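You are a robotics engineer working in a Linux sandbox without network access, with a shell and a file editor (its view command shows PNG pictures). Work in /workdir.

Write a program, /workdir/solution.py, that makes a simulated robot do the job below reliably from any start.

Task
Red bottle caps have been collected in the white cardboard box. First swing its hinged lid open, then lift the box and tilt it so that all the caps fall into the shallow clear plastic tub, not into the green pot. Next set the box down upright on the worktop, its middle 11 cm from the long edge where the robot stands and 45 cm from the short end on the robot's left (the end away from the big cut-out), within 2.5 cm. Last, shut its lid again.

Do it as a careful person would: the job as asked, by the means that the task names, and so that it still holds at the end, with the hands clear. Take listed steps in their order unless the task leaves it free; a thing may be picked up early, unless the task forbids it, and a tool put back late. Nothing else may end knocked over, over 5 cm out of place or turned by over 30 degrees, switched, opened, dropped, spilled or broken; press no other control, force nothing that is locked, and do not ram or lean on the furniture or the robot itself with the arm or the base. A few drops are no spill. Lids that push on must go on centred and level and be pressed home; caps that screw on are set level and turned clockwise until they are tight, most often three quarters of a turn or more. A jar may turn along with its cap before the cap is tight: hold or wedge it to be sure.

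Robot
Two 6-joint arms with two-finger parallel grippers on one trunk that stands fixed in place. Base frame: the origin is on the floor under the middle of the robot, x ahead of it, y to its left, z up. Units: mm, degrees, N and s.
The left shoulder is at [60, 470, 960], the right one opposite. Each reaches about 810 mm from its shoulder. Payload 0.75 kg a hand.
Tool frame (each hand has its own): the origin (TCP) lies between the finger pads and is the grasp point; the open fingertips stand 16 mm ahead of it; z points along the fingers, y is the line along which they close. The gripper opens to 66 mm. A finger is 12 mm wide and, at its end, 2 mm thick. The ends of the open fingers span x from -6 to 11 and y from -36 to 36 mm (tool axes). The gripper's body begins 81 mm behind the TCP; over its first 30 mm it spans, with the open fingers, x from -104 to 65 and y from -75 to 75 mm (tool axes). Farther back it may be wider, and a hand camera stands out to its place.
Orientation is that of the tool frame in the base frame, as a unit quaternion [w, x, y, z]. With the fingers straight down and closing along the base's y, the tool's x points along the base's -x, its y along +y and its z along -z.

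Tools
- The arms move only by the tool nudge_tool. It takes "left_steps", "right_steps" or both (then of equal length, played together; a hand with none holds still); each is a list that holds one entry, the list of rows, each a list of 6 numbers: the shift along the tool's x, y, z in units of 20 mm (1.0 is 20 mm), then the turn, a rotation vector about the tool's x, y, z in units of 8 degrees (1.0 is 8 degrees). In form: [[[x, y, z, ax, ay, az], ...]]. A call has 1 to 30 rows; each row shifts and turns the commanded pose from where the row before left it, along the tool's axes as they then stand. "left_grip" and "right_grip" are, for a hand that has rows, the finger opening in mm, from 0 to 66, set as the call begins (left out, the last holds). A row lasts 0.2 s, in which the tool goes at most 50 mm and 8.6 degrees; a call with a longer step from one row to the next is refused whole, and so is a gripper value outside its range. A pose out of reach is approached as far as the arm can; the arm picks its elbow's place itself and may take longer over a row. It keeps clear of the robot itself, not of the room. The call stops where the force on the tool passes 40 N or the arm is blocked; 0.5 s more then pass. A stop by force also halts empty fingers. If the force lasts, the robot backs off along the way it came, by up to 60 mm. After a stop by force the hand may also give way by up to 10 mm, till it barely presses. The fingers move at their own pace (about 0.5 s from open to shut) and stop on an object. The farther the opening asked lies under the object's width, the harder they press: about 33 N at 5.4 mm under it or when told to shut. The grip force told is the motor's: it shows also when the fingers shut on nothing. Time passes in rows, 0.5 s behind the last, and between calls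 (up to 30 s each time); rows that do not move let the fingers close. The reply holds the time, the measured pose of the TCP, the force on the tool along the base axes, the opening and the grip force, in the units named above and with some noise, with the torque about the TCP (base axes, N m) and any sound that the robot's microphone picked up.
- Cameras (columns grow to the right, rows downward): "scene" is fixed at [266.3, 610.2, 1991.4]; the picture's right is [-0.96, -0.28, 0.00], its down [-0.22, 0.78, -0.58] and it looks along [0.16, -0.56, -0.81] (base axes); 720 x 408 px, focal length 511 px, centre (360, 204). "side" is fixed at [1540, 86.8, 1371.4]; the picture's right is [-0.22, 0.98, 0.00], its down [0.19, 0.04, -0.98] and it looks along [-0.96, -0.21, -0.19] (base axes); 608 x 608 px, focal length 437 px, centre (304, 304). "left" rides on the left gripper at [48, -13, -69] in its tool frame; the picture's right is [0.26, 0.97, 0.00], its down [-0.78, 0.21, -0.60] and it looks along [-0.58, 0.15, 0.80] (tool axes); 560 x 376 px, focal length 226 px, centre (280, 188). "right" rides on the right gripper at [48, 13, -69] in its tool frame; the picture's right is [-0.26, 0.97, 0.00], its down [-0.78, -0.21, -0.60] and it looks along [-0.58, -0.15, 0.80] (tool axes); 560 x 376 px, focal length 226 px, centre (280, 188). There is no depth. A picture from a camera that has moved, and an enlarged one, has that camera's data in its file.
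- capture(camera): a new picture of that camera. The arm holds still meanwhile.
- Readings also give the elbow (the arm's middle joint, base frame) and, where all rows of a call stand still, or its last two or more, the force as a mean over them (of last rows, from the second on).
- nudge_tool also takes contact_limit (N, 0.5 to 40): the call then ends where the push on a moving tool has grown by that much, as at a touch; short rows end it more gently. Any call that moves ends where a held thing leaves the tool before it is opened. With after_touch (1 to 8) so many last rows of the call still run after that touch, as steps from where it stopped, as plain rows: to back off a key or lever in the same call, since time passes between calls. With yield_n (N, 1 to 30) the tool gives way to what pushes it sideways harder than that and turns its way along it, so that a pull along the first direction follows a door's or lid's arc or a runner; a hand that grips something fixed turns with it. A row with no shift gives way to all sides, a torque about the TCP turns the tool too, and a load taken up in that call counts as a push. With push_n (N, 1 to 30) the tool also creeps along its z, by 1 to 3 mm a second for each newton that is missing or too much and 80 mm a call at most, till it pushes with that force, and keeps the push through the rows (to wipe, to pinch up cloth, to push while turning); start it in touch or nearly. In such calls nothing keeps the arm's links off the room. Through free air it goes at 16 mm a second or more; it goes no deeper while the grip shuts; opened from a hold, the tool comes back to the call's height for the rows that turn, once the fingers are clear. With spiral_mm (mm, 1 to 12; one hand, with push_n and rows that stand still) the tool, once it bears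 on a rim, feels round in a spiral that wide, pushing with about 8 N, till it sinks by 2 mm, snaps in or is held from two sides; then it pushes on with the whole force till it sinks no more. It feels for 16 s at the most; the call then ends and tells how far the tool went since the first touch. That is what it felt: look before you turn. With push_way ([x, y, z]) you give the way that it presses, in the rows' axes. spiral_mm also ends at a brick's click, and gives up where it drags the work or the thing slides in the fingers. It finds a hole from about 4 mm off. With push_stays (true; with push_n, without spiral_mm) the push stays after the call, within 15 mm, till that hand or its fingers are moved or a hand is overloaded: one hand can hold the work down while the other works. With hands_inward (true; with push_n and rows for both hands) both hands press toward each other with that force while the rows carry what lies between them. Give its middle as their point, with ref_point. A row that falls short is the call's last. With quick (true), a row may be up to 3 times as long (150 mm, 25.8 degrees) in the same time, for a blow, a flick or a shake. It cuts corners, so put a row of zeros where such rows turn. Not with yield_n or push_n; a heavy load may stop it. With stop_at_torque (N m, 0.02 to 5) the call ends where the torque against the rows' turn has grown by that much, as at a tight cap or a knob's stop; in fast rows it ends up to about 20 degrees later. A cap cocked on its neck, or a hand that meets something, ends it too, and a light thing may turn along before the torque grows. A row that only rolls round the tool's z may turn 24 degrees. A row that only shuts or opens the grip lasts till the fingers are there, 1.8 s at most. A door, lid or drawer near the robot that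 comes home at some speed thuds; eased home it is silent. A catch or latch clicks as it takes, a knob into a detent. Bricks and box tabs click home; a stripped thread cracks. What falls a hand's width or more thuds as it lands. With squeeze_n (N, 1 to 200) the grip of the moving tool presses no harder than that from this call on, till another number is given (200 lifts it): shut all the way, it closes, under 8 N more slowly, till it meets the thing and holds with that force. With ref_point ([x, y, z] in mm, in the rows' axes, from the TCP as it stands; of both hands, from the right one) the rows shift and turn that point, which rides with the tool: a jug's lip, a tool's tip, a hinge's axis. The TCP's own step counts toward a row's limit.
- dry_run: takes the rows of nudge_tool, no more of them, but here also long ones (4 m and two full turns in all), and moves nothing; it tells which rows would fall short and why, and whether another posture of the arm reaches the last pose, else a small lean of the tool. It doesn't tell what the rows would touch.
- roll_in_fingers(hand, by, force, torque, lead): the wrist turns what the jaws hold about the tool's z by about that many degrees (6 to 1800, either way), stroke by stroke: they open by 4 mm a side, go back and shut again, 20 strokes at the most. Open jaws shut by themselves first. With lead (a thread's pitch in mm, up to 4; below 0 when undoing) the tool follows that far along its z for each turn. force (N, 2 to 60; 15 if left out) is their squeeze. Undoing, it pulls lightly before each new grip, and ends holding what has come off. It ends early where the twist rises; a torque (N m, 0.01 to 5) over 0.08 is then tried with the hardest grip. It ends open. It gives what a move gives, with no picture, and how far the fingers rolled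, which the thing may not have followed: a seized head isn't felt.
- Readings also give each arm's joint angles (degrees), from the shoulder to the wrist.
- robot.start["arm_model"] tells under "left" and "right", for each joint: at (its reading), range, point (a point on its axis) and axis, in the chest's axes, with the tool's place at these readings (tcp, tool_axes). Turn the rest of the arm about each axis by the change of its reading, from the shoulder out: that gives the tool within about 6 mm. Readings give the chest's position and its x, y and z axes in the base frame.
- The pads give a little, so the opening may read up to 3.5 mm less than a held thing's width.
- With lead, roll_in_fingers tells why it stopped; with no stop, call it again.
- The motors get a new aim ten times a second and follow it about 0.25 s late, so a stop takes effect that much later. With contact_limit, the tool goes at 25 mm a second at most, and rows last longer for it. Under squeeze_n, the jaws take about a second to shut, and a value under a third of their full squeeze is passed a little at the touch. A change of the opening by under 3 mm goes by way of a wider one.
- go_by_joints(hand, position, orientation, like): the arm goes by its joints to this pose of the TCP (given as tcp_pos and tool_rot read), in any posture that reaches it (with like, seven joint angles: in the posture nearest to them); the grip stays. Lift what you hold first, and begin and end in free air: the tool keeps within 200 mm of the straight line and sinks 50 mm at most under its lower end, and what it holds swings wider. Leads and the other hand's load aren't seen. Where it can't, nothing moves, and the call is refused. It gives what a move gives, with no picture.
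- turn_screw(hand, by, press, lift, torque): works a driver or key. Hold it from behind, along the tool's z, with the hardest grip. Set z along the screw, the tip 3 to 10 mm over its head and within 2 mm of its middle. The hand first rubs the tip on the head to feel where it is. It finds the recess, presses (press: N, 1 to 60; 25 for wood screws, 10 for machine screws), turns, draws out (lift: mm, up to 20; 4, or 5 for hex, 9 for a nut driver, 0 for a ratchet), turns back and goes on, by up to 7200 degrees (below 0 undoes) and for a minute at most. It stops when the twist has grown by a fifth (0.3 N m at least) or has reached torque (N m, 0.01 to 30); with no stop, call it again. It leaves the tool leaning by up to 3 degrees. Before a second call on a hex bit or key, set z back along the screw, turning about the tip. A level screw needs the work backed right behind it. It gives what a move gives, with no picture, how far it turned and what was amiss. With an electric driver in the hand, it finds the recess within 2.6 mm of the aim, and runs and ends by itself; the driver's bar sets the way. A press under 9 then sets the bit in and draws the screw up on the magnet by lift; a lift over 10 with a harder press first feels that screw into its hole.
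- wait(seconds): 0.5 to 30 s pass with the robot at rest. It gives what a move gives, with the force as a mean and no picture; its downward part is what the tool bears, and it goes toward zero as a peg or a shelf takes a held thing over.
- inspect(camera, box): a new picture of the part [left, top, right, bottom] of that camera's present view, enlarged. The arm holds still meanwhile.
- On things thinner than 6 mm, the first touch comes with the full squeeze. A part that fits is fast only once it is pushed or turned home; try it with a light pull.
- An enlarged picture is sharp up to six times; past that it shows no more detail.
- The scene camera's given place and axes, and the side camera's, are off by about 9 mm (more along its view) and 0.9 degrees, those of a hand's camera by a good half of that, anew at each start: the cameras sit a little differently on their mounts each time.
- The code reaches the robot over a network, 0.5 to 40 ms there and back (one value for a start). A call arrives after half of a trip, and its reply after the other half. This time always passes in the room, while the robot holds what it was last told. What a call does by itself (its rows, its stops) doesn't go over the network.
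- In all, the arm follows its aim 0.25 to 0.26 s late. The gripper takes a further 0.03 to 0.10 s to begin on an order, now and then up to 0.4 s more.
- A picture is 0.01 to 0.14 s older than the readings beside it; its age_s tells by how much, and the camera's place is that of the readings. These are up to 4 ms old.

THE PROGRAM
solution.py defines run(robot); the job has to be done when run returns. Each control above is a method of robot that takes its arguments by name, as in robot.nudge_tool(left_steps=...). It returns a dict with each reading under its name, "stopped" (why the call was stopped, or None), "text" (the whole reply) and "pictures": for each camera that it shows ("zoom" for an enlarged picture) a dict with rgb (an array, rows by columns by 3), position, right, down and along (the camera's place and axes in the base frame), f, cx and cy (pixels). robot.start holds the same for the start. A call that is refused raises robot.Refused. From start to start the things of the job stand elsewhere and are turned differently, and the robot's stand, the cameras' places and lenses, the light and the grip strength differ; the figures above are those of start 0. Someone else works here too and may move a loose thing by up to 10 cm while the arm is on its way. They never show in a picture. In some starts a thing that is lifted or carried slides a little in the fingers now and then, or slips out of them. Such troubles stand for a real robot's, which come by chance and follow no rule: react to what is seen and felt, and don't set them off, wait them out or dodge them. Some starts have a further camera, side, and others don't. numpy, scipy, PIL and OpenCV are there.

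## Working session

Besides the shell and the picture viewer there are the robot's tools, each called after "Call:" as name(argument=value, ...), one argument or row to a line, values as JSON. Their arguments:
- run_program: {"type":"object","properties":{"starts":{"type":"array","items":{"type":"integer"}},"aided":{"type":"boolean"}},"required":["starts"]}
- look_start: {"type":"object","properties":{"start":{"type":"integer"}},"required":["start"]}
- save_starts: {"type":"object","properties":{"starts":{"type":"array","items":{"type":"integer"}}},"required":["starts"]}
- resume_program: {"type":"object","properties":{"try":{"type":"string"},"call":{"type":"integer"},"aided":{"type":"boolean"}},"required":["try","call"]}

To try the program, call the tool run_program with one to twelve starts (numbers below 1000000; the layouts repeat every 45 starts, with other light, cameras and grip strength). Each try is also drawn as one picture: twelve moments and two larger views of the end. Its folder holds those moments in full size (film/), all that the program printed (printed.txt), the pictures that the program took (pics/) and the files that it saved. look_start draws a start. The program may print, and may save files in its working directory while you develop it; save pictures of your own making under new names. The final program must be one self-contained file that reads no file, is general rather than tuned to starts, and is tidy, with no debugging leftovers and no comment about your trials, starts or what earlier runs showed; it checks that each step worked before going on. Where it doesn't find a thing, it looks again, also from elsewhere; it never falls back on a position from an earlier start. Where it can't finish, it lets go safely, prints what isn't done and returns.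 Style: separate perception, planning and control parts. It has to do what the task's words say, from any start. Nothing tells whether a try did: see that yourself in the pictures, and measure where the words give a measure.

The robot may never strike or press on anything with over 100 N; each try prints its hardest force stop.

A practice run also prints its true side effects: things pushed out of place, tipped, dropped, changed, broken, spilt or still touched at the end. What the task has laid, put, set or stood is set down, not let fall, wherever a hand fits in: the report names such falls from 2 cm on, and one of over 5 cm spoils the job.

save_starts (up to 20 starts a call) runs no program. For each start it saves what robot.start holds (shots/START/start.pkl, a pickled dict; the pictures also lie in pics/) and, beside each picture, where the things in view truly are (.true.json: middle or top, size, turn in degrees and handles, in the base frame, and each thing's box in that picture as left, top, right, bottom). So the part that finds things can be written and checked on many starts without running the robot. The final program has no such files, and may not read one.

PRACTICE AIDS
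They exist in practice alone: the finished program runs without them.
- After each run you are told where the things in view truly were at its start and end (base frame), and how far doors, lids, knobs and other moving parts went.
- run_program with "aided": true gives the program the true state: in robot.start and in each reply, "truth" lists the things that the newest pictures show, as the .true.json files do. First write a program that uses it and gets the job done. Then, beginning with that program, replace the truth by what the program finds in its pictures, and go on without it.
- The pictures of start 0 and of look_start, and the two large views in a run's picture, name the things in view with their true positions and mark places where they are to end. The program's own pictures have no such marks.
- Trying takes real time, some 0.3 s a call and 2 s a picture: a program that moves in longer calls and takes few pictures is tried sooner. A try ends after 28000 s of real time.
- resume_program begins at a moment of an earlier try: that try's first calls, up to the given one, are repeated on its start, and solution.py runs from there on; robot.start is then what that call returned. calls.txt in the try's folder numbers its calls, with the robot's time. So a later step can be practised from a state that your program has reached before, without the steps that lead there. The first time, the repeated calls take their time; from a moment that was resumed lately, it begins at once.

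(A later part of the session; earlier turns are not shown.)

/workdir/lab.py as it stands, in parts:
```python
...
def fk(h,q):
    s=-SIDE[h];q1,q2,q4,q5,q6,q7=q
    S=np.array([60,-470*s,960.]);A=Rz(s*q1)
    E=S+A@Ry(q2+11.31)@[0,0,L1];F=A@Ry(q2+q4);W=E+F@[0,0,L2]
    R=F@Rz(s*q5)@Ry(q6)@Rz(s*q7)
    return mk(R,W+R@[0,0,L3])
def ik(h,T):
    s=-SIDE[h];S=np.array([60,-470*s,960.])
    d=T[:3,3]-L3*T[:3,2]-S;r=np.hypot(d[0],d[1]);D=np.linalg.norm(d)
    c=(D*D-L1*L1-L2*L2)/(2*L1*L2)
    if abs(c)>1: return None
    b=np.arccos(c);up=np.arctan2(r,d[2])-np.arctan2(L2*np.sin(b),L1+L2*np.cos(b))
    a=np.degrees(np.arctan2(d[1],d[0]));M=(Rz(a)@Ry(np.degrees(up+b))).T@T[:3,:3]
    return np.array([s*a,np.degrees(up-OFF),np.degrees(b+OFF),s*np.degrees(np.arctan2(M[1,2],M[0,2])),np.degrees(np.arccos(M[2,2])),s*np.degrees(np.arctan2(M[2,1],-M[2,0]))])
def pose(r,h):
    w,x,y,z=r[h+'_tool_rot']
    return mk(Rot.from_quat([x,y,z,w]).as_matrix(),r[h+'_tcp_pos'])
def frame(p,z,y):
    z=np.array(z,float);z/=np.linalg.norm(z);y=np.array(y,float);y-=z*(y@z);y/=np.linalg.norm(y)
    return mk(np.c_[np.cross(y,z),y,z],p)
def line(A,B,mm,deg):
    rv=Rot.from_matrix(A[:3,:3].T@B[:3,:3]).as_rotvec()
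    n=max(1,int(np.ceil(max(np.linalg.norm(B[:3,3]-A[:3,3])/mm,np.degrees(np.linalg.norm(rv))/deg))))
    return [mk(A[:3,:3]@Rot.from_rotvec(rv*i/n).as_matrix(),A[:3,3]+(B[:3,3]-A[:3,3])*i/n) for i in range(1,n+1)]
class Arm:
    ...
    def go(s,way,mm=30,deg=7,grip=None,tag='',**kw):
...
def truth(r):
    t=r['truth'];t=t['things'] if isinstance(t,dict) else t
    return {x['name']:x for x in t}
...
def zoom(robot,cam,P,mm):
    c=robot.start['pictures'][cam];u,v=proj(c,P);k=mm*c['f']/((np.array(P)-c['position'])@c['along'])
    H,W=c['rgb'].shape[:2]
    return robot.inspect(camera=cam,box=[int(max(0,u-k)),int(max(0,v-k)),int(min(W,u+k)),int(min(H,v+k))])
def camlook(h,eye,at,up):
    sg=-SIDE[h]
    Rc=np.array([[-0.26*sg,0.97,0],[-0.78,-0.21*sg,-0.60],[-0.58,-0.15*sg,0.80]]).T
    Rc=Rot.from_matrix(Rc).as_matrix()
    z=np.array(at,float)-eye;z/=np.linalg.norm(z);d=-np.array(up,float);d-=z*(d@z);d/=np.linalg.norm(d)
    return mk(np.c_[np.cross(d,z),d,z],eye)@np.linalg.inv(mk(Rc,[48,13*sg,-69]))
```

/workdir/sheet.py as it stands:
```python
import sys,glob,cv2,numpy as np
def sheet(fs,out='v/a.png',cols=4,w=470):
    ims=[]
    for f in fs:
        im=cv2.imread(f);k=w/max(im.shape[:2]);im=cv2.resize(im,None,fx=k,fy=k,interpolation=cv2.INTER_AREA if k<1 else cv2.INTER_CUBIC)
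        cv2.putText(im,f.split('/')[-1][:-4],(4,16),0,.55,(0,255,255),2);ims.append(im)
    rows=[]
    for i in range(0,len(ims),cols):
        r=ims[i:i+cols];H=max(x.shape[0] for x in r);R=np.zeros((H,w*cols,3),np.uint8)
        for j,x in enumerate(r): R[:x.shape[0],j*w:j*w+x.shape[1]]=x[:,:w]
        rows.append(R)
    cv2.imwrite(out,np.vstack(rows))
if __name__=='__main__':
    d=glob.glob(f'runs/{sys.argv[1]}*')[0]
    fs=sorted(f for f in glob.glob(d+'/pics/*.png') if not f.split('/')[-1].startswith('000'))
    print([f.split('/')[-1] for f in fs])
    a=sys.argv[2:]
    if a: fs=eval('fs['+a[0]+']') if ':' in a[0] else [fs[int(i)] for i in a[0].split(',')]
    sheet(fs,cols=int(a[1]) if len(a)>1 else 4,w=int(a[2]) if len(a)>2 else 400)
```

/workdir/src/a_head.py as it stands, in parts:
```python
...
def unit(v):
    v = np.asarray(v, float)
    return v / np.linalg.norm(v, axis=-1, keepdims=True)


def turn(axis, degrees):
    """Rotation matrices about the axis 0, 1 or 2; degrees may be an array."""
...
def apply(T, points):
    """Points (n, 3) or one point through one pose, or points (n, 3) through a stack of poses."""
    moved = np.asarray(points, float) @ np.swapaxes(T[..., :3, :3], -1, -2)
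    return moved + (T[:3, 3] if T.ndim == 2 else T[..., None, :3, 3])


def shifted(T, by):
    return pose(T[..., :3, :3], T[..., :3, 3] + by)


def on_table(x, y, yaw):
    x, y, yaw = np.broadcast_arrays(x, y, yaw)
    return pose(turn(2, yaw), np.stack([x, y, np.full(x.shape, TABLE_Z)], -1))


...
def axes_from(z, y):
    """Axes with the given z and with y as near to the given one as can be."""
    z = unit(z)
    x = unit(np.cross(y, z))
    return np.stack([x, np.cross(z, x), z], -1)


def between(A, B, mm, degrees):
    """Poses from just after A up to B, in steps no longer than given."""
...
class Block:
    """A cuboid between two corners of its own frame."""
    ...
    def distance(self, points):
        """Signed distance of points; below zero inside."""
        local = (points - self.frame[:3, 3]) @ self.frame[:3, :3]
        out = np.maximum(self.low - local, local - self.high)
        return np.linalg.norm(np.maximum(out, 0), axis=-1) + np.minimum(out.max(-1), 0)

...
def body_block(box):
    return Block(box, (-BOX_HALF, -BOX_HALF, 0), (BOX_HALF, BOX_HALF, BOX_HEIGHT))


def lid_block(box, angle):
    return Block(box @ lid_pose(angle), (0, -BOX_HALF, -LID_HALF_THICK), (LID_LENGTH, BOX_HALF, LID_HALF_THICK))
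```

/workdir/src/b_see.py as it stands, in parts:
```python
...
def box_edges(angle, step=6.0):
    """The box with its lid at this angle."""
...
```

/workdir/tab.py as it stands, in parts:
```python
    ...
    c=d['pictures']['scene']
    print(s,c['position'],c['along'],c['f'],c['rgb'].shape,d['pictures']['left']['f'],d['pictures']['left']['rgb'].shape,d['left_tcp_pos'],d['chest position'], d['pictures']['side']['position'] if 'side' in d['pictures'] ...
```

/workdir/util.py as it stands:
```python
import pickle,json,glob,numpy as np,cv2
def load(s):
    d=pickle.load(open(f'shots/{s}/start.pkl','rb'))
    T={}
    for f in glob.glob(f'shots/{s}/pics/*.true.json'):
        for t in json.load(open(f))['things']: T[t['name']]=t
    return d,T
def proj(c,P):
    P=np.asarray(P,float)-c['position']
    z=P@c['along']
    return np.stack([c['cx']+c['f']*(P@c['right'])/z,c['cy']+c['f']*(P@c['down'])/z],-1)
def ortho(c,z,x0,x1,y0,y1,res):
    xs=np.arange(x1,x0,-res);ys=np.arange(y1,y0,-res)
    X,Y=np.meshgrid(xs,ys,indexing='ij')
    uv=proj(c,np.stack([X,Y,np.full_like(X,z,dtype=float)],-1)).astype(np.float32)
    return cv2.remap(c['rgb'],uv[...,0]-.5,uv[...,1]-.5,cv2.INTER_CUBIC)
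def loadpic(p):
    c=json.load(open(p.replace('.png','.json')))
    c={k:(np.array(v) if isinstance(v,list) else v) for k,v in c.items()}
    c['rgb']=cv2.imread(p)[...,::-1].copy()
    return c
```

```bash
cd /workdir
cat > e3.py <<'E'
import sys
class Cal(Arm):
    def __init__(s,robot,h,off):
        super().__init__(robot,h);s.off=np.array(off);s.T=fk(h,ik(h,s.C)+s.off);s.d=np.zeros(6)
    def mv(s,way,mm=30,deg=7,**kw):
        if isinstance(way,np.ndarray): way=[way]
        P=[];prev=s.T
        for T in way: P+=line(prev,T,mm,deg);prev=T
        q0=ik(s.h,s.T);out=[]
        for T in P:
            q=ik(s.h,T);dq=q-q0;q0=q
            s.d=np.clip(s.d+dq/0.3,-1,1)
            out.append(fk(s.h,q-s.off+s.d*[.1,.95,.3,.25,.2,.2]-[0,1.35,-.1,0,0,0]))
        s.T=P[-1];r=s.go(out,mm=49,deg=8.5,**kw)
        print('   true err',(fk(s.h,ik(s.h,pose(r,s.h))+s.off)-s.T)[:3,3].round(1));return r
    def jm(s,T,**kw):
        a,b=ik(s.h,s.T),ik(s.h,T);n=int(np.abs(b-a).max()/5)+1
        return s.mv([fk(s.h,a+(b-a)*i/n) for i in range(1,n+1)],mm=45,deg=8.5,**kw)
def st(r):
    t=truth(r);b=t['white hinge box'];print('   ',b['centre'],b['yaw'],b['tilt'],'lid',t['white hinge box lid']['now']);return t
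def run(robot):
    sys.stdout=open('log.txt','w',1)
    A=Cal(robot,'right',[3.2,.3,-.1,-7.2,-1.7,5.5])
    T=truth(robot.start);piv=np.array(T['white hinge box lid']['pivot'])
    def tip(p,al=25):
        F=frame(p,[np.cos(np.radians(al)),0.15,-np.sin(np.radians(al))],[0,1,0]);F[:3,3]-=15*F[:3,2];return F
    y=piv[1]
    A.jm(tip([360,y,1060]),grip=0,tag='pre')
    A.mv(tip([380,y,995]),tag='pre2')
    A.mv(tip([404,y,995]),mm=8,tag='touch')
    st(zoom(robot,'side',[440,y,1000],130))
    for angs in ([0,5,10],[15,20,30],[40,50,60],[70,80,90],[100,110,120],[130,140,148]):
        way=[]
        for a in angs:
            rad=np.interp(a,[0,10,30,90,150],[145,143,135,120,110])
            way.append(tip(piv+[-rad*np.cos(np.radians(a)),0,rad*np.sin(np.radians(a))-6*np.cos(np.radians(a))]))
        A.mv(way,mm=10,tag=str(angs))
        st(zoom(robot,'side',[500,y,1060],200))
    A.mv(tip([450,y,1200]),tag='away')
    A.jm(camlook('right',np.array([400,-200,1250.]),[476,-100,950],[1,1,0]),grip=66)
    r=robot.capture(camera='right');print(r['truth'])
    A.jm(pose(robot.start,'right'))
    r=zoom(robot,'scene',[500,y,1000],170);print(r['truth'])
E
cat lab.py e3.py > solution.py; python3 -c "
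from lab import *
print(ik('right',camlook('right',np.array([400,-200,1250.]),[476,-100,950],[1,1,0])))"
```

```text
[ 35.13851195 -11.7110211  100.10800218  18.42340323  34.2688849
 147.35193953]
```

Call:
run_program(
  starts=[1],
  aided=true,
)

```text
start 1: the program ran to its end; ended at 36 s after 22 calls; force stops 0; side effects: none; picture: runs/012_start1/film.png
truly, at the start (base frame, mm): white hinge box lid middle [473.0, -100.0, 1020.0], turned to -0.0 degrees (shut 0.0, open 150.0); white hinge box middle [476.0, -100.0, 969.0], turned -90.0 degrees; plastic drip tub middle [391.0, 143.0, 945.0], turned 173.0 degrees; near worktop back strip top [393.0, -305.0, 920.0], turned 90.0 degrees; empty parts tub middle [556.0, -420.0, 955.0], turned 90.0 degrees
truly, at the end (base frame, mm): white hinge box lid middle [639.0, -98.0, 1059.0], turned to 149.9 degrees (shut 0.0, open 150.0); white hinge box middle [497.0, -99.0, 969.0], turned -90.0 degrees; plastic drip tub middle [391.0, 143.0, 945.0], turned 173.0 degrees; brush wash bottle cap middle [497.0, -129.0, 932.0], turned 90.0 degrees; brush wash bottle cap middle [497.0, -69.0, 932.0], turned 90.0 degrees; near worktop back strip top [393.0, -305.0, 920.0], turned 90.0 degrees; empty parts tub middle [556.0, -420.0, 955.0], turned 90.0 degrees
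truly, parts that move: white hinge box lid turns from 0 (shut) to 150 (open) degrees: -0 at the start, -0 to 149.9 on the way, 149.9 at the end; pull-out oak board slides from 0 (shut) to 300 (open) mm: 0 at the start, 0 to 0 on the way, 0 at the end
```

```bash
cd /workdir && cut -c1-110 runs/012_start1/log.txt | grep -v "^\[{" | sed 's/err \[.*//;' | paste - - - | cut -c1-170 | head -14; grep "true err" runs/012_start1/log.txt | tr -d '\n'; grep -o "{'name': 'brush[^}]*}" runs/012_start1/log.txt | head -3; python3 sheet.py 012 1,2,4,5,7,8 3 600
```

```text
pre t 4.6 p [ 356. -131. 1051.] 	   true 	pre2 t 5.8 p [ 380. -136.  991.] 
   true 	touch t 6.9 p [ 403. -137.  991.] 	   true 
    [481.0, -100.0, 969.0] -90.0 0 lid -0.0	[0, 5, 10] t 8.7 p [ 407. -134. 1032.] 	   true 
    [484.0, -100.0, 969.0] -90.0 0 lid 10.0	[15, 20, 30] t 10.7 p [ 427. -131. 1075.] 	   true 
    [488.0, -99.0, 969.0] -90.0 0 lid 27.8	[40, 50, 60] t 13.1 p [ 480. -127. 1120.] 	   true 
    [497.0, -99.0, 969.0] -90.0 0 lid 52.7	[70, 80, 90] t 15.4 p [ 545. -127. 1134.] 	   true 
    [497.0, -99.0, 969.0] -90.0 0 lid 80.8	[100, 110, 120] t 17.6 p [ 602. -128. 1117.] 	   true 
    [497.0, -99.0, 969.0] -90.0 0 lid 109.1	[130, 140, 148] t 19.4 p [ 640. -131. 1086.] 	   true 
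    [497.0, -99.0, 969.0] -90.0 0 lid 137.6	away t 21.6 p [ 443. -121. 1193.] 	   true 
 t 29.1 p [ 420. -184. 1180.] 	   true 	 t 35.6 p [ 288. -461. 1167.] 
   true 		
   true err [-1.7 -1.6  0.9]   true err [-0.2 -2.3  2.6]   true err [-0.6 -2.5  2.7]   true err [-2.1 -2.   1.4]   true err [-4.1 -1.6  2.3]   true err [-3.6  0.2  2.1]   true err [-2.7 -0.4  2. ]   true err [-2.9  0.7  1.2]   true err [-1.8 -0.2  8.4]   true err [-1.7 -0.6  4.4]   true err [-4.6 -1.5  6.1]   true err [-6.  -1.3  6.9]{'name': 'brush wash bottle cap', 'centre': [497.0, -129.0, 932.0], 'size': [32.0, 32.0, 16.0], 'yaw': 90.0, 'tilt': 0, 'foot_top_z': [924.0, 940.0]}
{'name': 'brush wash bottle cap', 'centre': [497.0, -69.0, 932.0], 'size': [32.0, 32.0, 16.0], 'yaw': 90.0, 'tilt': 0, 'foot_top_z': [924.0, 940.0]}
{'name': 'brush wash bottle cap', 'centre': [497.0, -129.0, 932.0], 'size': [32.0, 32.0, 16.0], 'yaw': 90.0, 'tilt': 0, 'foot_top_z': [924.0, 940.0]}
['005_zoom.png', '007_zoom.png', '009_zoom.png', '012_zoom.png', '014_zoom.png', '016_zoom.png', '019_zoom.png', '024_right.png', '027_zoom.png']
```

View /workdir/v/a.png

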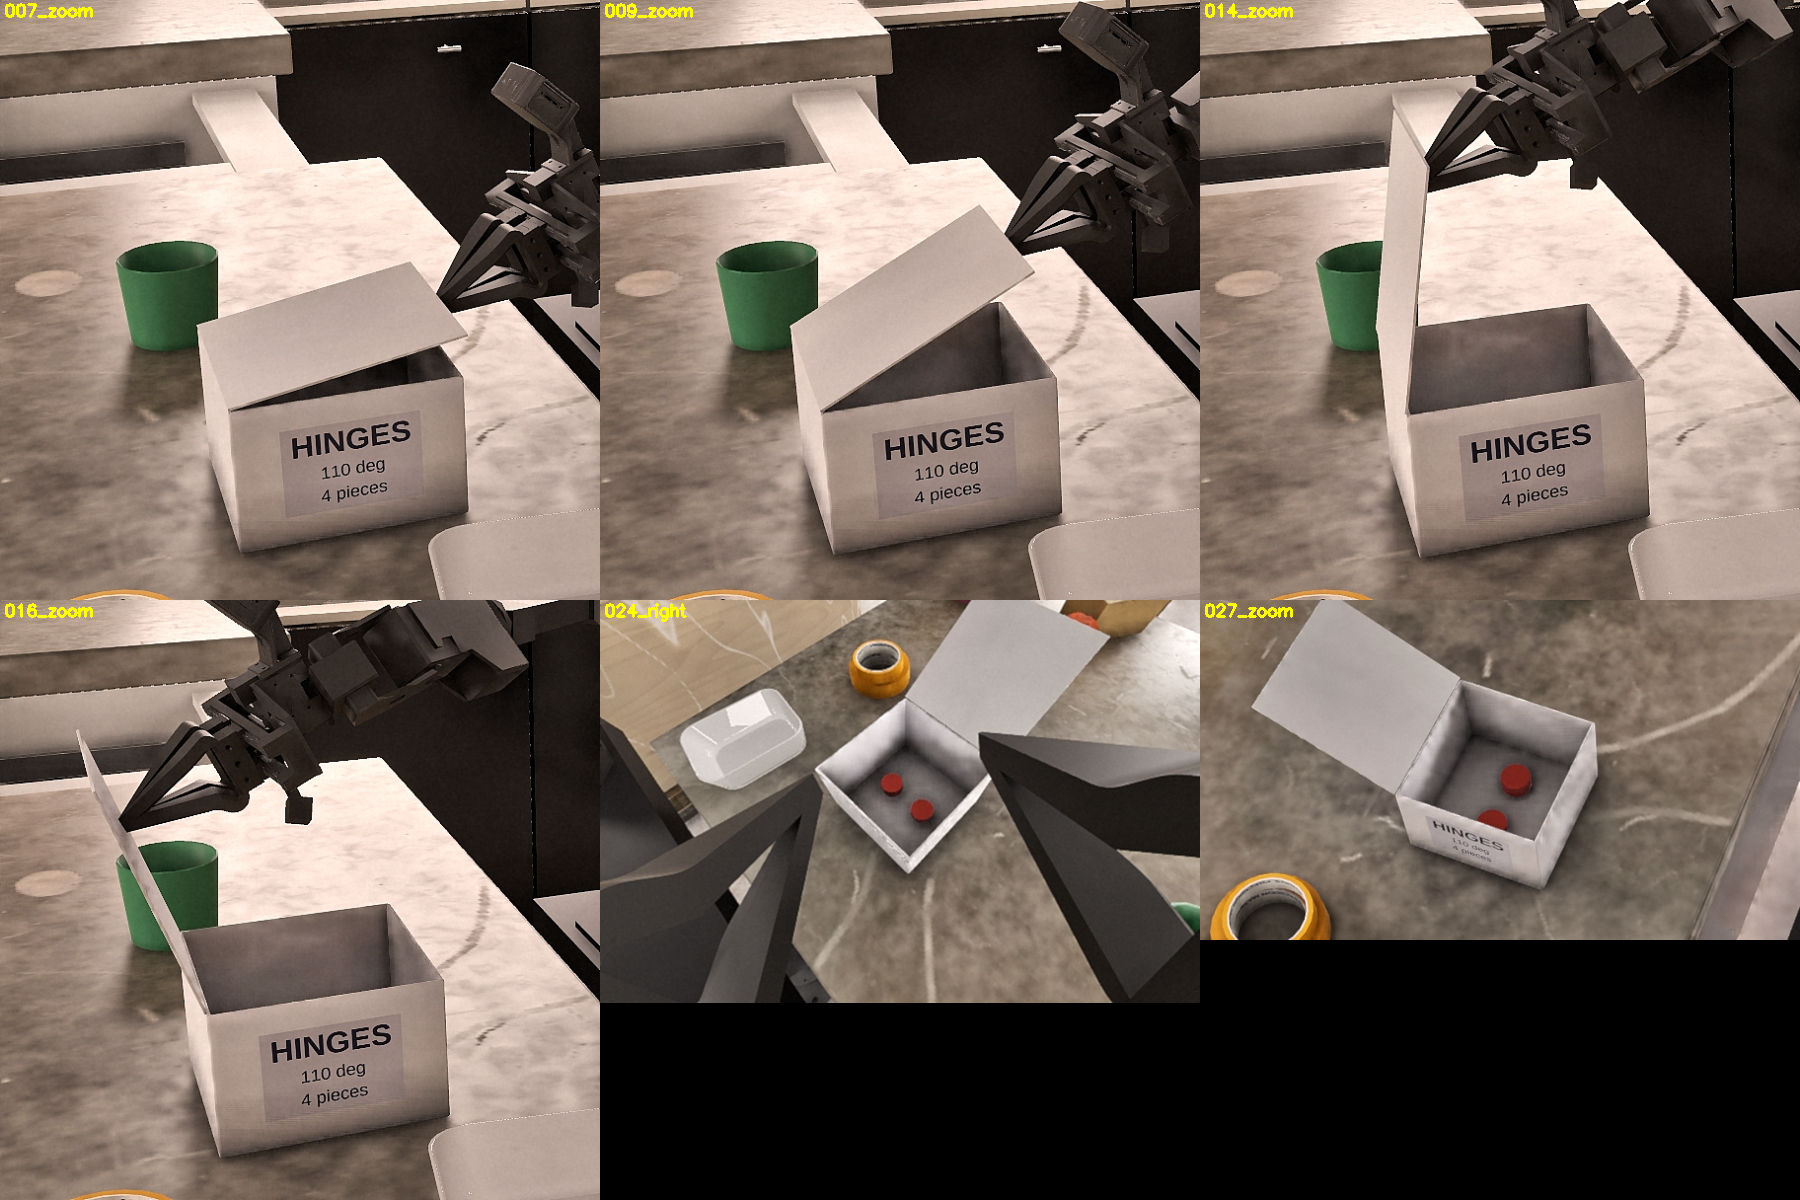

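```bash
cd /workdir
cat > src/c_arm.py <<'E'
# ---------------------------------------------------------------- planning: the arm and the room it needs

class ArmModel:
    """Six joints with a ball wrist. Angles are mirrored so that both arms count alike."""

    def __init__(self, hand, start):
        model, chest = start["arm_model"][hand], np.array(start["chest position"])
        moving = [0, 1, 3, 4, 5, 6]
        points = np.array(model["point"]) + chest
        self.hand, self.shoulder = hand, points[1]
        self.upper, self.fore = np.linalg.norm(points[3] - points[1]), np.linalg.norm(points[5] - points[3])
        self.tool = np.linalg.norm(np.array(model["tcp"]) + chest - points[5])
        self.outward = np.sign(self.shoulder[1])
        mirror = np.sign(model["axis"][0][2])
        self.signs = np.array([mirror, 1, 1, mirror, 1, mirror])
        self.limits = np.array(model["range"])[moving]
        reach = points[3] - points[1]
        self.kink = np.degrees(np.arctan2(reach[0], reach[2])) - model["at"][1]

    def links(self, q):
        """Elbow, wrist and tool pose for joint angles (..., 6)."""
        q = np.moveaxis(np.asarray(q, float), -1, 0)
        waist = turn(2, q[0])
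        elbow = self.shoulder + self.upper * (waist @ turn(1, q[1] + self.kink))[..., 2]
        forearm = waist @ turn(1, q[1] + q[2])
        wrist = elbow + self.fore * forearm[..., 2]
        R = forearm @ turn(2, q[3]) @ turn(1, q[4]) @ turn(2, q[5])
        return elbow, wrist, pose(R, wrist + self.tool * R[..., 2])

    def tcp(self, q):
        return self.links(q)[2]

    def joints(self, T):
        """Joint angles for tool poses, elbow up and wrist bent forward; NaN out of reach."""
        d = T[..., :3, 3] - self.tool * T[..., :3, 2] - self.shoulder
        cosine = ((d ** 2).sum(-1) - self.upper ** 2 - self.fore ** 2) / (2 * self.upper * self.fore)
        bend = np.arccos(np.where(np.abs(cosine) <= 1, cosine, np.nan))
        lean = np.arctan2(np.hypot(d[..., 0], d[..., 1]), d[..., 2])
        lean = lean - np.arctan2(self.fore * np.sin(bend), self.upper + self.fore * np.cos(bend))
        waist, lean, bend = np.degrees([np.arctan2(d[..., 1], d[..., 0]), lean, bend])
        M = np.swapaxes(turn(2, waist) @ turn(1, lean + bend), -1, -2) @ T[..., :3, :3]
        wrist = np.degrees([np.arctan2(M[..., 1, 2], M[..., 0, 2]), np.arccos(np.clip(M[..., 2, 2], -1, 1)),
                            np.arctan2(M[..., 2, 1], -M[..., 2, 0])])
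        return np.stack([waist, lean - self.kink, bend + self.kink, *wrist], -1)

    def ease(self, q):
        """Degrees to spare before a joint's end, a stretched elbow or a straight wrist."""
        low, high = self.limits[:, 0] + [60, 40, 22, 9, 0, 9], self.limits[:, 1] - [60, 2, 25, 9, 5, 9]
        low[4] = 12
        return np.nan_to_num(np.minimum(q - low, high - q).min(-1), nan=-99.0)

    def path_ease(self, q):
        """The least ease along paths (..., steps, 6); a jump between steps rules a path out."""
        jump = np.nan_to_num(np.abs(np.diff(q, axis=-2)), nan=999.0).max((-1, -2), initial=0.0)
        return np.where(jump < 50, self.ease(q).min(-1), -99.0)

    def balls(self, q, gap):
        """Centres (..., n, 3) and radii of balls that cover the hand and the arm; the fingers' come first."""
        elbow, wrist, T = self.links(q)
        hand = hand_balls(gap, self.outward)
        part = np.linspace(0.17, 1, 6)[:, None]
        fore = wrist[..., None, :] + part * (elbow - wrist)[..., None, :]
        upper = elbow[..., None, :] + part * (self.shoulder - elbow)[..., None, :]
        return np.concatenate([apply(T, hand[:, :3]), fore, upper], -2), np.concatenate([hand[:, 3], np.full(12, 38.0)])


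FINGER_BALLS, TIP = 18, 15.0


def hand_balls(gap, outward):
    """(x, y, z, radius) in the tool's frame, from the fingertips back to the wrist."""
    finger = [(2, 1, 10, 5), (2, 4, -2, 8), (-4, 8, -18, 9), (8, 8, -18, 9), (-9, 13, -38, 11), (13, 13, -38, 11),
              (-15, 17, -60, 12), (19, 17, -60, 12), (2, 17, -76, 18)]
    balls = [(x, side * (y + gap / 2), z, r) for x, y, z, r in finger for side in (-1, 1)]
    balls += [(3, y, -99, 23) for y in (-60, -30, 0, 30, 60)]
    balls += [(-15, 0, -125, 30), (-48, 0, -125, 20), (-75, 0, -122, 28), (-98, 0, -122, 28)]
    balls += [(50, -13 * outward, -78, 18), (0, 0, -160, 38), (0, 0, -200, 40)]
    return np.array(balls, float)


def finger_corners(gap, side):
    """Corners of one finger's hull in the tool's frame."""
    sections = ((TIP, -3.5, 8.5, 0, 2), (-40, -19, 23, 4, 23), (-58, -25, 29, 6, 27))
    return np.array([(x, side * (gap / 2 + y), z) for z, x0, x1, y0, y1 in sections for x in (x0, x1) for y in (y0, y1)])


def tub_block(tub):
    return Block(tub, (-TUB_RIM[0], -TUB_RIM[1], 0), (TUB_RIM[0], TUB_RIM[1], TUB_HEIGHT))


def wall_blocks(box):
    """The four walls: front, left, back, right."""
    return [Block(box @ pose(turn(2, a)), (BOX_HALF - WALL, -BOX_HALF, 0), (BOX_HALF, BOX_HALF, BOX_HEIGHT))
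            for a in (0, 90, 180, 270)]


def clearance(centres, radii, blocks, floor=True):
    """The least distance between balls (..., n, 3) and the blocks or the worktop."""
    least = centres[..., 2] - TABLE_Z if floor else np.full(centres.shape[:-1], 999.0)
    for block in blocks:
        least = np.minimum(least, block.distance(centres))
    return np.nan_to_num((least - radii).min(-1), nan=-99.0)


E
cat > src/d_plan.py <<'E'
# ---------------------------------------------------------------- planning: grip, pour and set down

GRIP_DEPTH, GRIP_GAP, CARRY_HEIGHT = 26.0, 44.0, 75.0
TILTS = np.array([0.0, 15, 30, 45, 60, 75, 90, 100, 110, 120, 130, 140])


def grip_choices(outward, lid):
    """Tool poses in the box's frame that pinch the front wall or a side wall and keep the hand off the rest."""
    walls, choices = wall_blocks(np.eye(4)), []
    for wall, along, lean, flip in itertools.product((0, 1, 3), (-36, -18, 0, 18, 36), range(-56, 57, 14), (1, -1)):
        z = np.array([0, np.sin(np.radians(lean)), -np.cos(np.radians(lean))])
        grip = pose(turn(2, 90 * wall)) @ pose(axes_from(z, (flip, 0, 0)), (BOX_HALF - WALL / 2, along, BOX_HEIGHT - GRIP_DEPTH))
        balls = hand_balls(GRIP_GAP, outward)
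        centres = apply(grip, balls[:, :3])
        room = clearance(centres, balls[:, 3], walls + [lid_block(np.eye(4), a) for a in (lid, 125)], floor=False)
        if room > 6:
            choices.append((grip, wall, room))
    return choices


def approach(grip_pose):
    """Tool poses from above the box down to the grip."""
    way = unit(UP - grip_pose[:3, 2])
    return shifted(grip_pose, np.array([95.0, 65, 35, 0])[:, None] * way)


def pour_lip(side):
    """The point of the box's rim over which the caps leave."""
    return np.array([BOX_HALF - 22, side * BOX_HALF, BOX_HEIGHT])


def pour_poses(tub, side, bearing, tilts=TILTS):
    """Box poses that tip it toward a bearing: first into a front corner, then out along that side wall."""
    toward = side * np.interp(tilts, (0, 80, 125), (52, 52, 72))
    R = turn(2, bearing) @ turn(1, tilts) @ turn(2, -toward)
    corners = np.array(list(itertools.product((-BOX_HALF, BOX_HALF), (-BOX_HALF, BOX_HALF), (0, BOX_HEIGHT))))
    lip = R @ pour_lip(side)
    height = lip[:, 2] - (R @ corners.T)[:, 2].min(1) + TUB_HEIGHT + np.interp(tilts, (0, 80, 105), (25, 22, 10))
    back = np.interp(tilts, (0, 75), (50, 16))
    return pose(R, tub[:3, 3] - back[:, None] * turn(2, bearing)[:, 0] + height[:, None] * UP - lip)


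def carry(A, B):
    """Upright box poses from A to B."""
    return np.concatenate([A[None], between(A, B, 40, 12)])


def load_points(lid):
    return box_edges(lid, 38.0).points


def held_room(model, grip, boxes, blocks, lid):
    """Ease of the joints and clearance of arm and box while the box goes through these poses."""
    q = model.joints(boxes @ grip)
    ease = float(model.path_ease(q))
    if ease < 0:
        return ease, -99.0, q
    centres, radii = model.balls(q, WALL)
    room = min(clearance(centres, radii, blocks).min() - 8, clearance(apply(boxes, load_points(lid)), 0.0, blocks).min() + 8)
    arm = (centres[:, -14:] - boxes[:, None, :3, 3]) @ boxes[:, :3, :3]
    own = clearance(arm, radii[-14:], [body_block(np.eye(4)), lid_block(np.eye(4), lid)], floor=False).min()
    return ease, min(room, own), q


def pour_choices(model, grip, wall, tub, blocks, lid):
    """(merit, side, bearing) of the pours that the arm can make with this grip, best first."""
    choices = []
    for side in (1, -1):
        bearings = np.arange(0.0, 360.0, 10.0)
        paths = np.array([pour_poses(tub, side, b) for b in bearings])
        for bearing, boxes, ease in zip(bearings, paths, model.path_ease(model.joints(paths @ grip))):
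            if ease > 0:
                _, room, q = held_room(model, grip, boxes, blocks, lid)
                to_corner = np.linalg.norm(grip[:2, 3] - (BOX_HALF, side * BOX_HALF))
                if room > 6 and to_corner > 70:
                    choices.append((min(ease, 20) + min(room, 18) - 0.01 * np.abs(np.diff(q, axis=0)).sum(), side, bearing))
    return sorted(choices, reverse=True)


E
cat > t4.py <<'E'
import time,functools
from util import load
exec(''.join(open(f'src/{f}.py').read() for f in('a_head','b_see','c_arm','d_plan')))
load_points=functools.lru_cache(None)(load_points)
np.set_printoptions(suppress=True,linewidth=200,precision=0)
import sys
for s in range(45):
    d,T=load(s);B,U=T['white hinge box'],T['plastic drip tub'];t0=time.time()
    box=on_table(*B['centre'][:2],B['yaw']-90);tub=on_table(*U['centre'][:2],U['yaw']);out=[]
    for h in HANDS:
        m=ArmModel(h,d);best=None;n=0
        G=grip_choices(m.outward,150)
        for g,wall,room in G:
            e=m.path_ease(m.joints(np.concatenate([approach(box@g),shifted(box@g,UP*75)[None]])))
            if e<0: continue
            n+=1
            for c in pour_choices(m,g,wall,tub,[tub_block(tub)],150)[:6]:
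                e2,r2,_=held_room(m,g,carry(shifted(box,UP*75),pour_poses(tub,c[1],c[2])[0]),[tub_block(tub)],150)
                if e2>0 and(best is None or c[0]+min(e,e2,20)>best[0]): best=(round(c[0]+min(e,e2,20)),wall,c[1],int(c[2]),round(np.degrees(np.arccos(-g[2,2]))))
        out.append((h[0],n,best))
    print(s,B['yaw'],out,round(time.time()-t0))
E
timeout 550 python3 t4.py
```

```text
0 -179.0 [('r', 0, None), ('l', 4, None)] 0
1 -90.0 [('r', 47, None), ('l', 1, None)] 0
2 -90.0 [('r', 72, None), ('l', 1, None)] 0
3 -90.0 [('r', 36, None), ('l', 22, None)] 0
4 -90.0 [('r', 39, None), ('l', 5, None)] 0
5 -90.0 [('r', 41, None), ('l', 0, None)] 0
6 -90.0 [('r', 30, None), ('l', 26, None)] 0
7 -90.0 [('r', 45, None), ('l', 13, None)] 0
8 0.0 [('r', 2, None), ('l', 0, None)] 0
9 -90.0 [('r', 41, None), ('l', 0, None)] 0
10 180.0 [('r', 1, None), ('l', 0, None)] 0
11 -90.0 [('r', 44, None), ('l', 3, None)] 0
12 90.0 [('r', 4, None), ('l', 0, None)] 0
13 180.0 [('r', 0, None), ('l', 0, None)] 0
14 -1.0 [('r', 26, None), ('l', 0, None)] 0
15 -90.0 [('r', 35, None), ('l', 6, None)] 0
16 -90.0 [('r', 15, None), ('l', 44, None)] 0
17 -90.0 [('r', 48, None), ('l', 0, None)] 0
18 89.0 [('r', 18, None), ('l', 0, None)] 0
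19 -90.0 [('r', 47, None), ('l', 2, None)] 0
20 -90.0 [('r', 47, None), ('l', 0, None)] 0
21 -89.0 [('r', 2, None), ('l', 44, None)] 0
22 -90.0 [('r', 8, None), ('l', 31, None)] 0
23 -90.0 [('r', 53, None), ('l', 8, None)] 0
24 -91.0 [('r', 45, None), ('l', 22, None)] 0
25 -90.0 [('r', 46, None), ('l', 0, None)] 0
26 -90.0 [('r', 18, None), ('l', 41, None)] 0
27 -90.0 [('r', 10, None), ('l', 26, None)] 0
28 180.0 [('r', 5, None), ('l', 0, None)] 0
29 -90.0 [('r', 46, None), ('l', 0, None)] 0
30 -90.0 [('r', 0, None), ('l', 47, None)] 0
31 -90.0 [('r', 60, None), ('l', 4, None)] 0
32 90.0 [('r', 1, None), ('l', 30, None)] 0
33 -90.0 [('r', 48, None), ('l', 1, None)] 0
34 -180.0 [('r', 7, None), ('l', 2, None)] 0
35 -91.0 [('r', 83, None), ('l', 1, None)] 0
36 -90.0 [('r', 45, None), ('l', 3, None)] 0
37 -90.0 [('r', 78, None), ('l', 1, None)] 0
38 -90.0 [('r', 22, None), ('l', 1, None)] 0
39 -91.0 [('r', 64, None), ('l', 1, None)] 0
40 -90.0 [('r', 26, None), ('l', 10, None)] 0
41 -90.0 [('r', 26, None), ('l', 10, None)] 0
42 90.0 [('r', 0, None), ('l', 0, None)] 0
43 90.0 [('r', 0, None), ('l', 1, None)] 0
44 -90.0 [('r', 62, None), ('l', 0, None)] 0
```

```bash
cd /workdir && cat > t5.py <<'E'
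from util import load
exec(''.join(open(f'src/{f}.py').read() for f in('a_head','b_see','c_arm','d_plan')))
np.set_printoptions(suppress=True,linewidth=200,precision=0)
d,T=load(1);B,U=T['white hinge box'],T['plastic drip tub']
box=on_table(*B['centre'][:2],B['yaw']-90);tub=on_table(*U['centre'][:2],U['yaw'])
m=ArmModel('right',d);print(m.upper,m.fore,m.tool,m.kink,m.signs)
G=grip_choices(m.outward,150)
print(len(G),[(int(g[1,3]),round(np.degrees(np.arcsin(g[1,2]))),int(g[0,1]),int(r)) for g,w,r in G if w==0])
res=[]
for g,w,r in G:
    for side in(1,-1):
        for b in range(0,360,10):
            P=pour_poses(tub,side,b);q=m.joints(P@g);e=m.path_ease(q)
            res.append((float(e),w,side,b,g,q,P))
res.sort(key=lambda r:-r[0]);print(sum(r[0]>0 for r in res))
for r in res[:6]: print(r[:4],r[4][:3,2]*100,r[4][:3,3],held_room(m,r[4],r[6],[tub_block(tub)],150)[:2])
print(res[0][5],res[0][6][:,:3,3])
E
python3 t5.py
```

```text
305.88098992909 300.0380475873018 199.80530523487104 11.22440166353002 [1. 1. 1. 1. 1. 1.]
96 [(-36, -28, -1, 16), (-36, -14, 1, 16), (-36, -14, -1, 16), (-36, 0, 1, 16), (-36, 0, -1, 14), (-36, 14, 1, 9), (-18, -56, -1, 6), (-18, -42, -1, 16), (-18, -28, -1, 16), (-18, -14, 1, 16), (-18, -14, -1, 16), (-18, 0, 1, 16), (-18, 0, -1, 16), (-18, 14, 1, 16), (-18, 14, -1, 16), (-18, 28, 1, 11), (-18, 28, -1, 8), (0, -42, -1, 10), (0, -28, -1, 16), (0, -14, 1, 16), (0, -14, -1, 16), (0, 0, 1, 16), (0, 0, -1, 16), (0, 14, 1, 16), (0, 14, -1, 16), (0, 28, 1, 16), (0, 42, 1, 10), (18, -28, 1, 8), (18, -28, -1, 11), (18, -14, 1, 16), (18, -14, -1, 16), (18, 0, 1, 16), (18, 0, -1, 16), (18, 14, 1, 16), (18, 14, -1, 16), (18, 28, 1, 16), (18, 42, 1, 16), (18, 56, 1, 6), (36, -14, -1, 9), (36, 0, 1, 14), (36, 0, -1, 16), (36, 14, 1, 16), (36, 14, -1, 16),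 (36, 28, 1, 16)]
2
(7.369774803924827, 3, 1, 330) [-83.   0. -56.] [-18. -74.  72.] (7.369774803924827, np.float64(-6.0))
(4.415811057775272, 1, -1, 150) [-83.   0. -56.] [-18.  74.  72.] (4.415811057775272, np.float64(-6.0))
(-5.752198628667635, 1, -1, 160) [-83.   0. -56.] [-18.  74.  72.] (-5.752198628667635, -99.0)
(-8.638339240646161, 3, 1, 340) [-83.   0. -56.] [-18. -74.  72.] (-8.638339240646161, -99.0)
(-99.0, 0, 1, 0) [  0. -47. -88.] [ 74. -36.  72.] (-99.0, -99.0)
(-99.0, 0, 1, 10) [  0. -47. -88.] [ 74. -36.  72.] (-99.0, -99.0)
[[ 74.  43.  39.  28.  48. 146.]
 [ 70.  41.  40.  45.  46. 143.]
 [ 67.  39.  44.  64.  45. 137.]
 [ 63.  38.  49.  85.  46. 130.]
 [ 60.  38.  55. 105.  50. 122.]
 [ 57.  39.  60. 122.  57. 118.]
 [ 55.  42.  61. 134.  59. 122.]
 [ 53.  45.  59. 139.  58. 129.]
 [ 52.  48.  56. 142.  57. 138.]
 [ 51.  51.  52. 145.  55. 148.]
 [ 50.  54.  50. 151.  55. 154.]
 [ 49.  56.  50. 159.  57. 156.]] [[ 266.  210.  995.]
 [ 253.  218. 1022.]
 [ 246.  222. 1047.]
 [ 247.  221. 1068.]
 [ 256.  216. 1084.]
 [ 272.  206. 1094.]
 [ 294.  202. 1091.]
 [ 312.  200. 1100.]
 [ 333.  196. 1107.]
 [ 354.  192. 1112.]
 [ 375.  184. 1115.]
 [ 394.  172. 1116.]]
```

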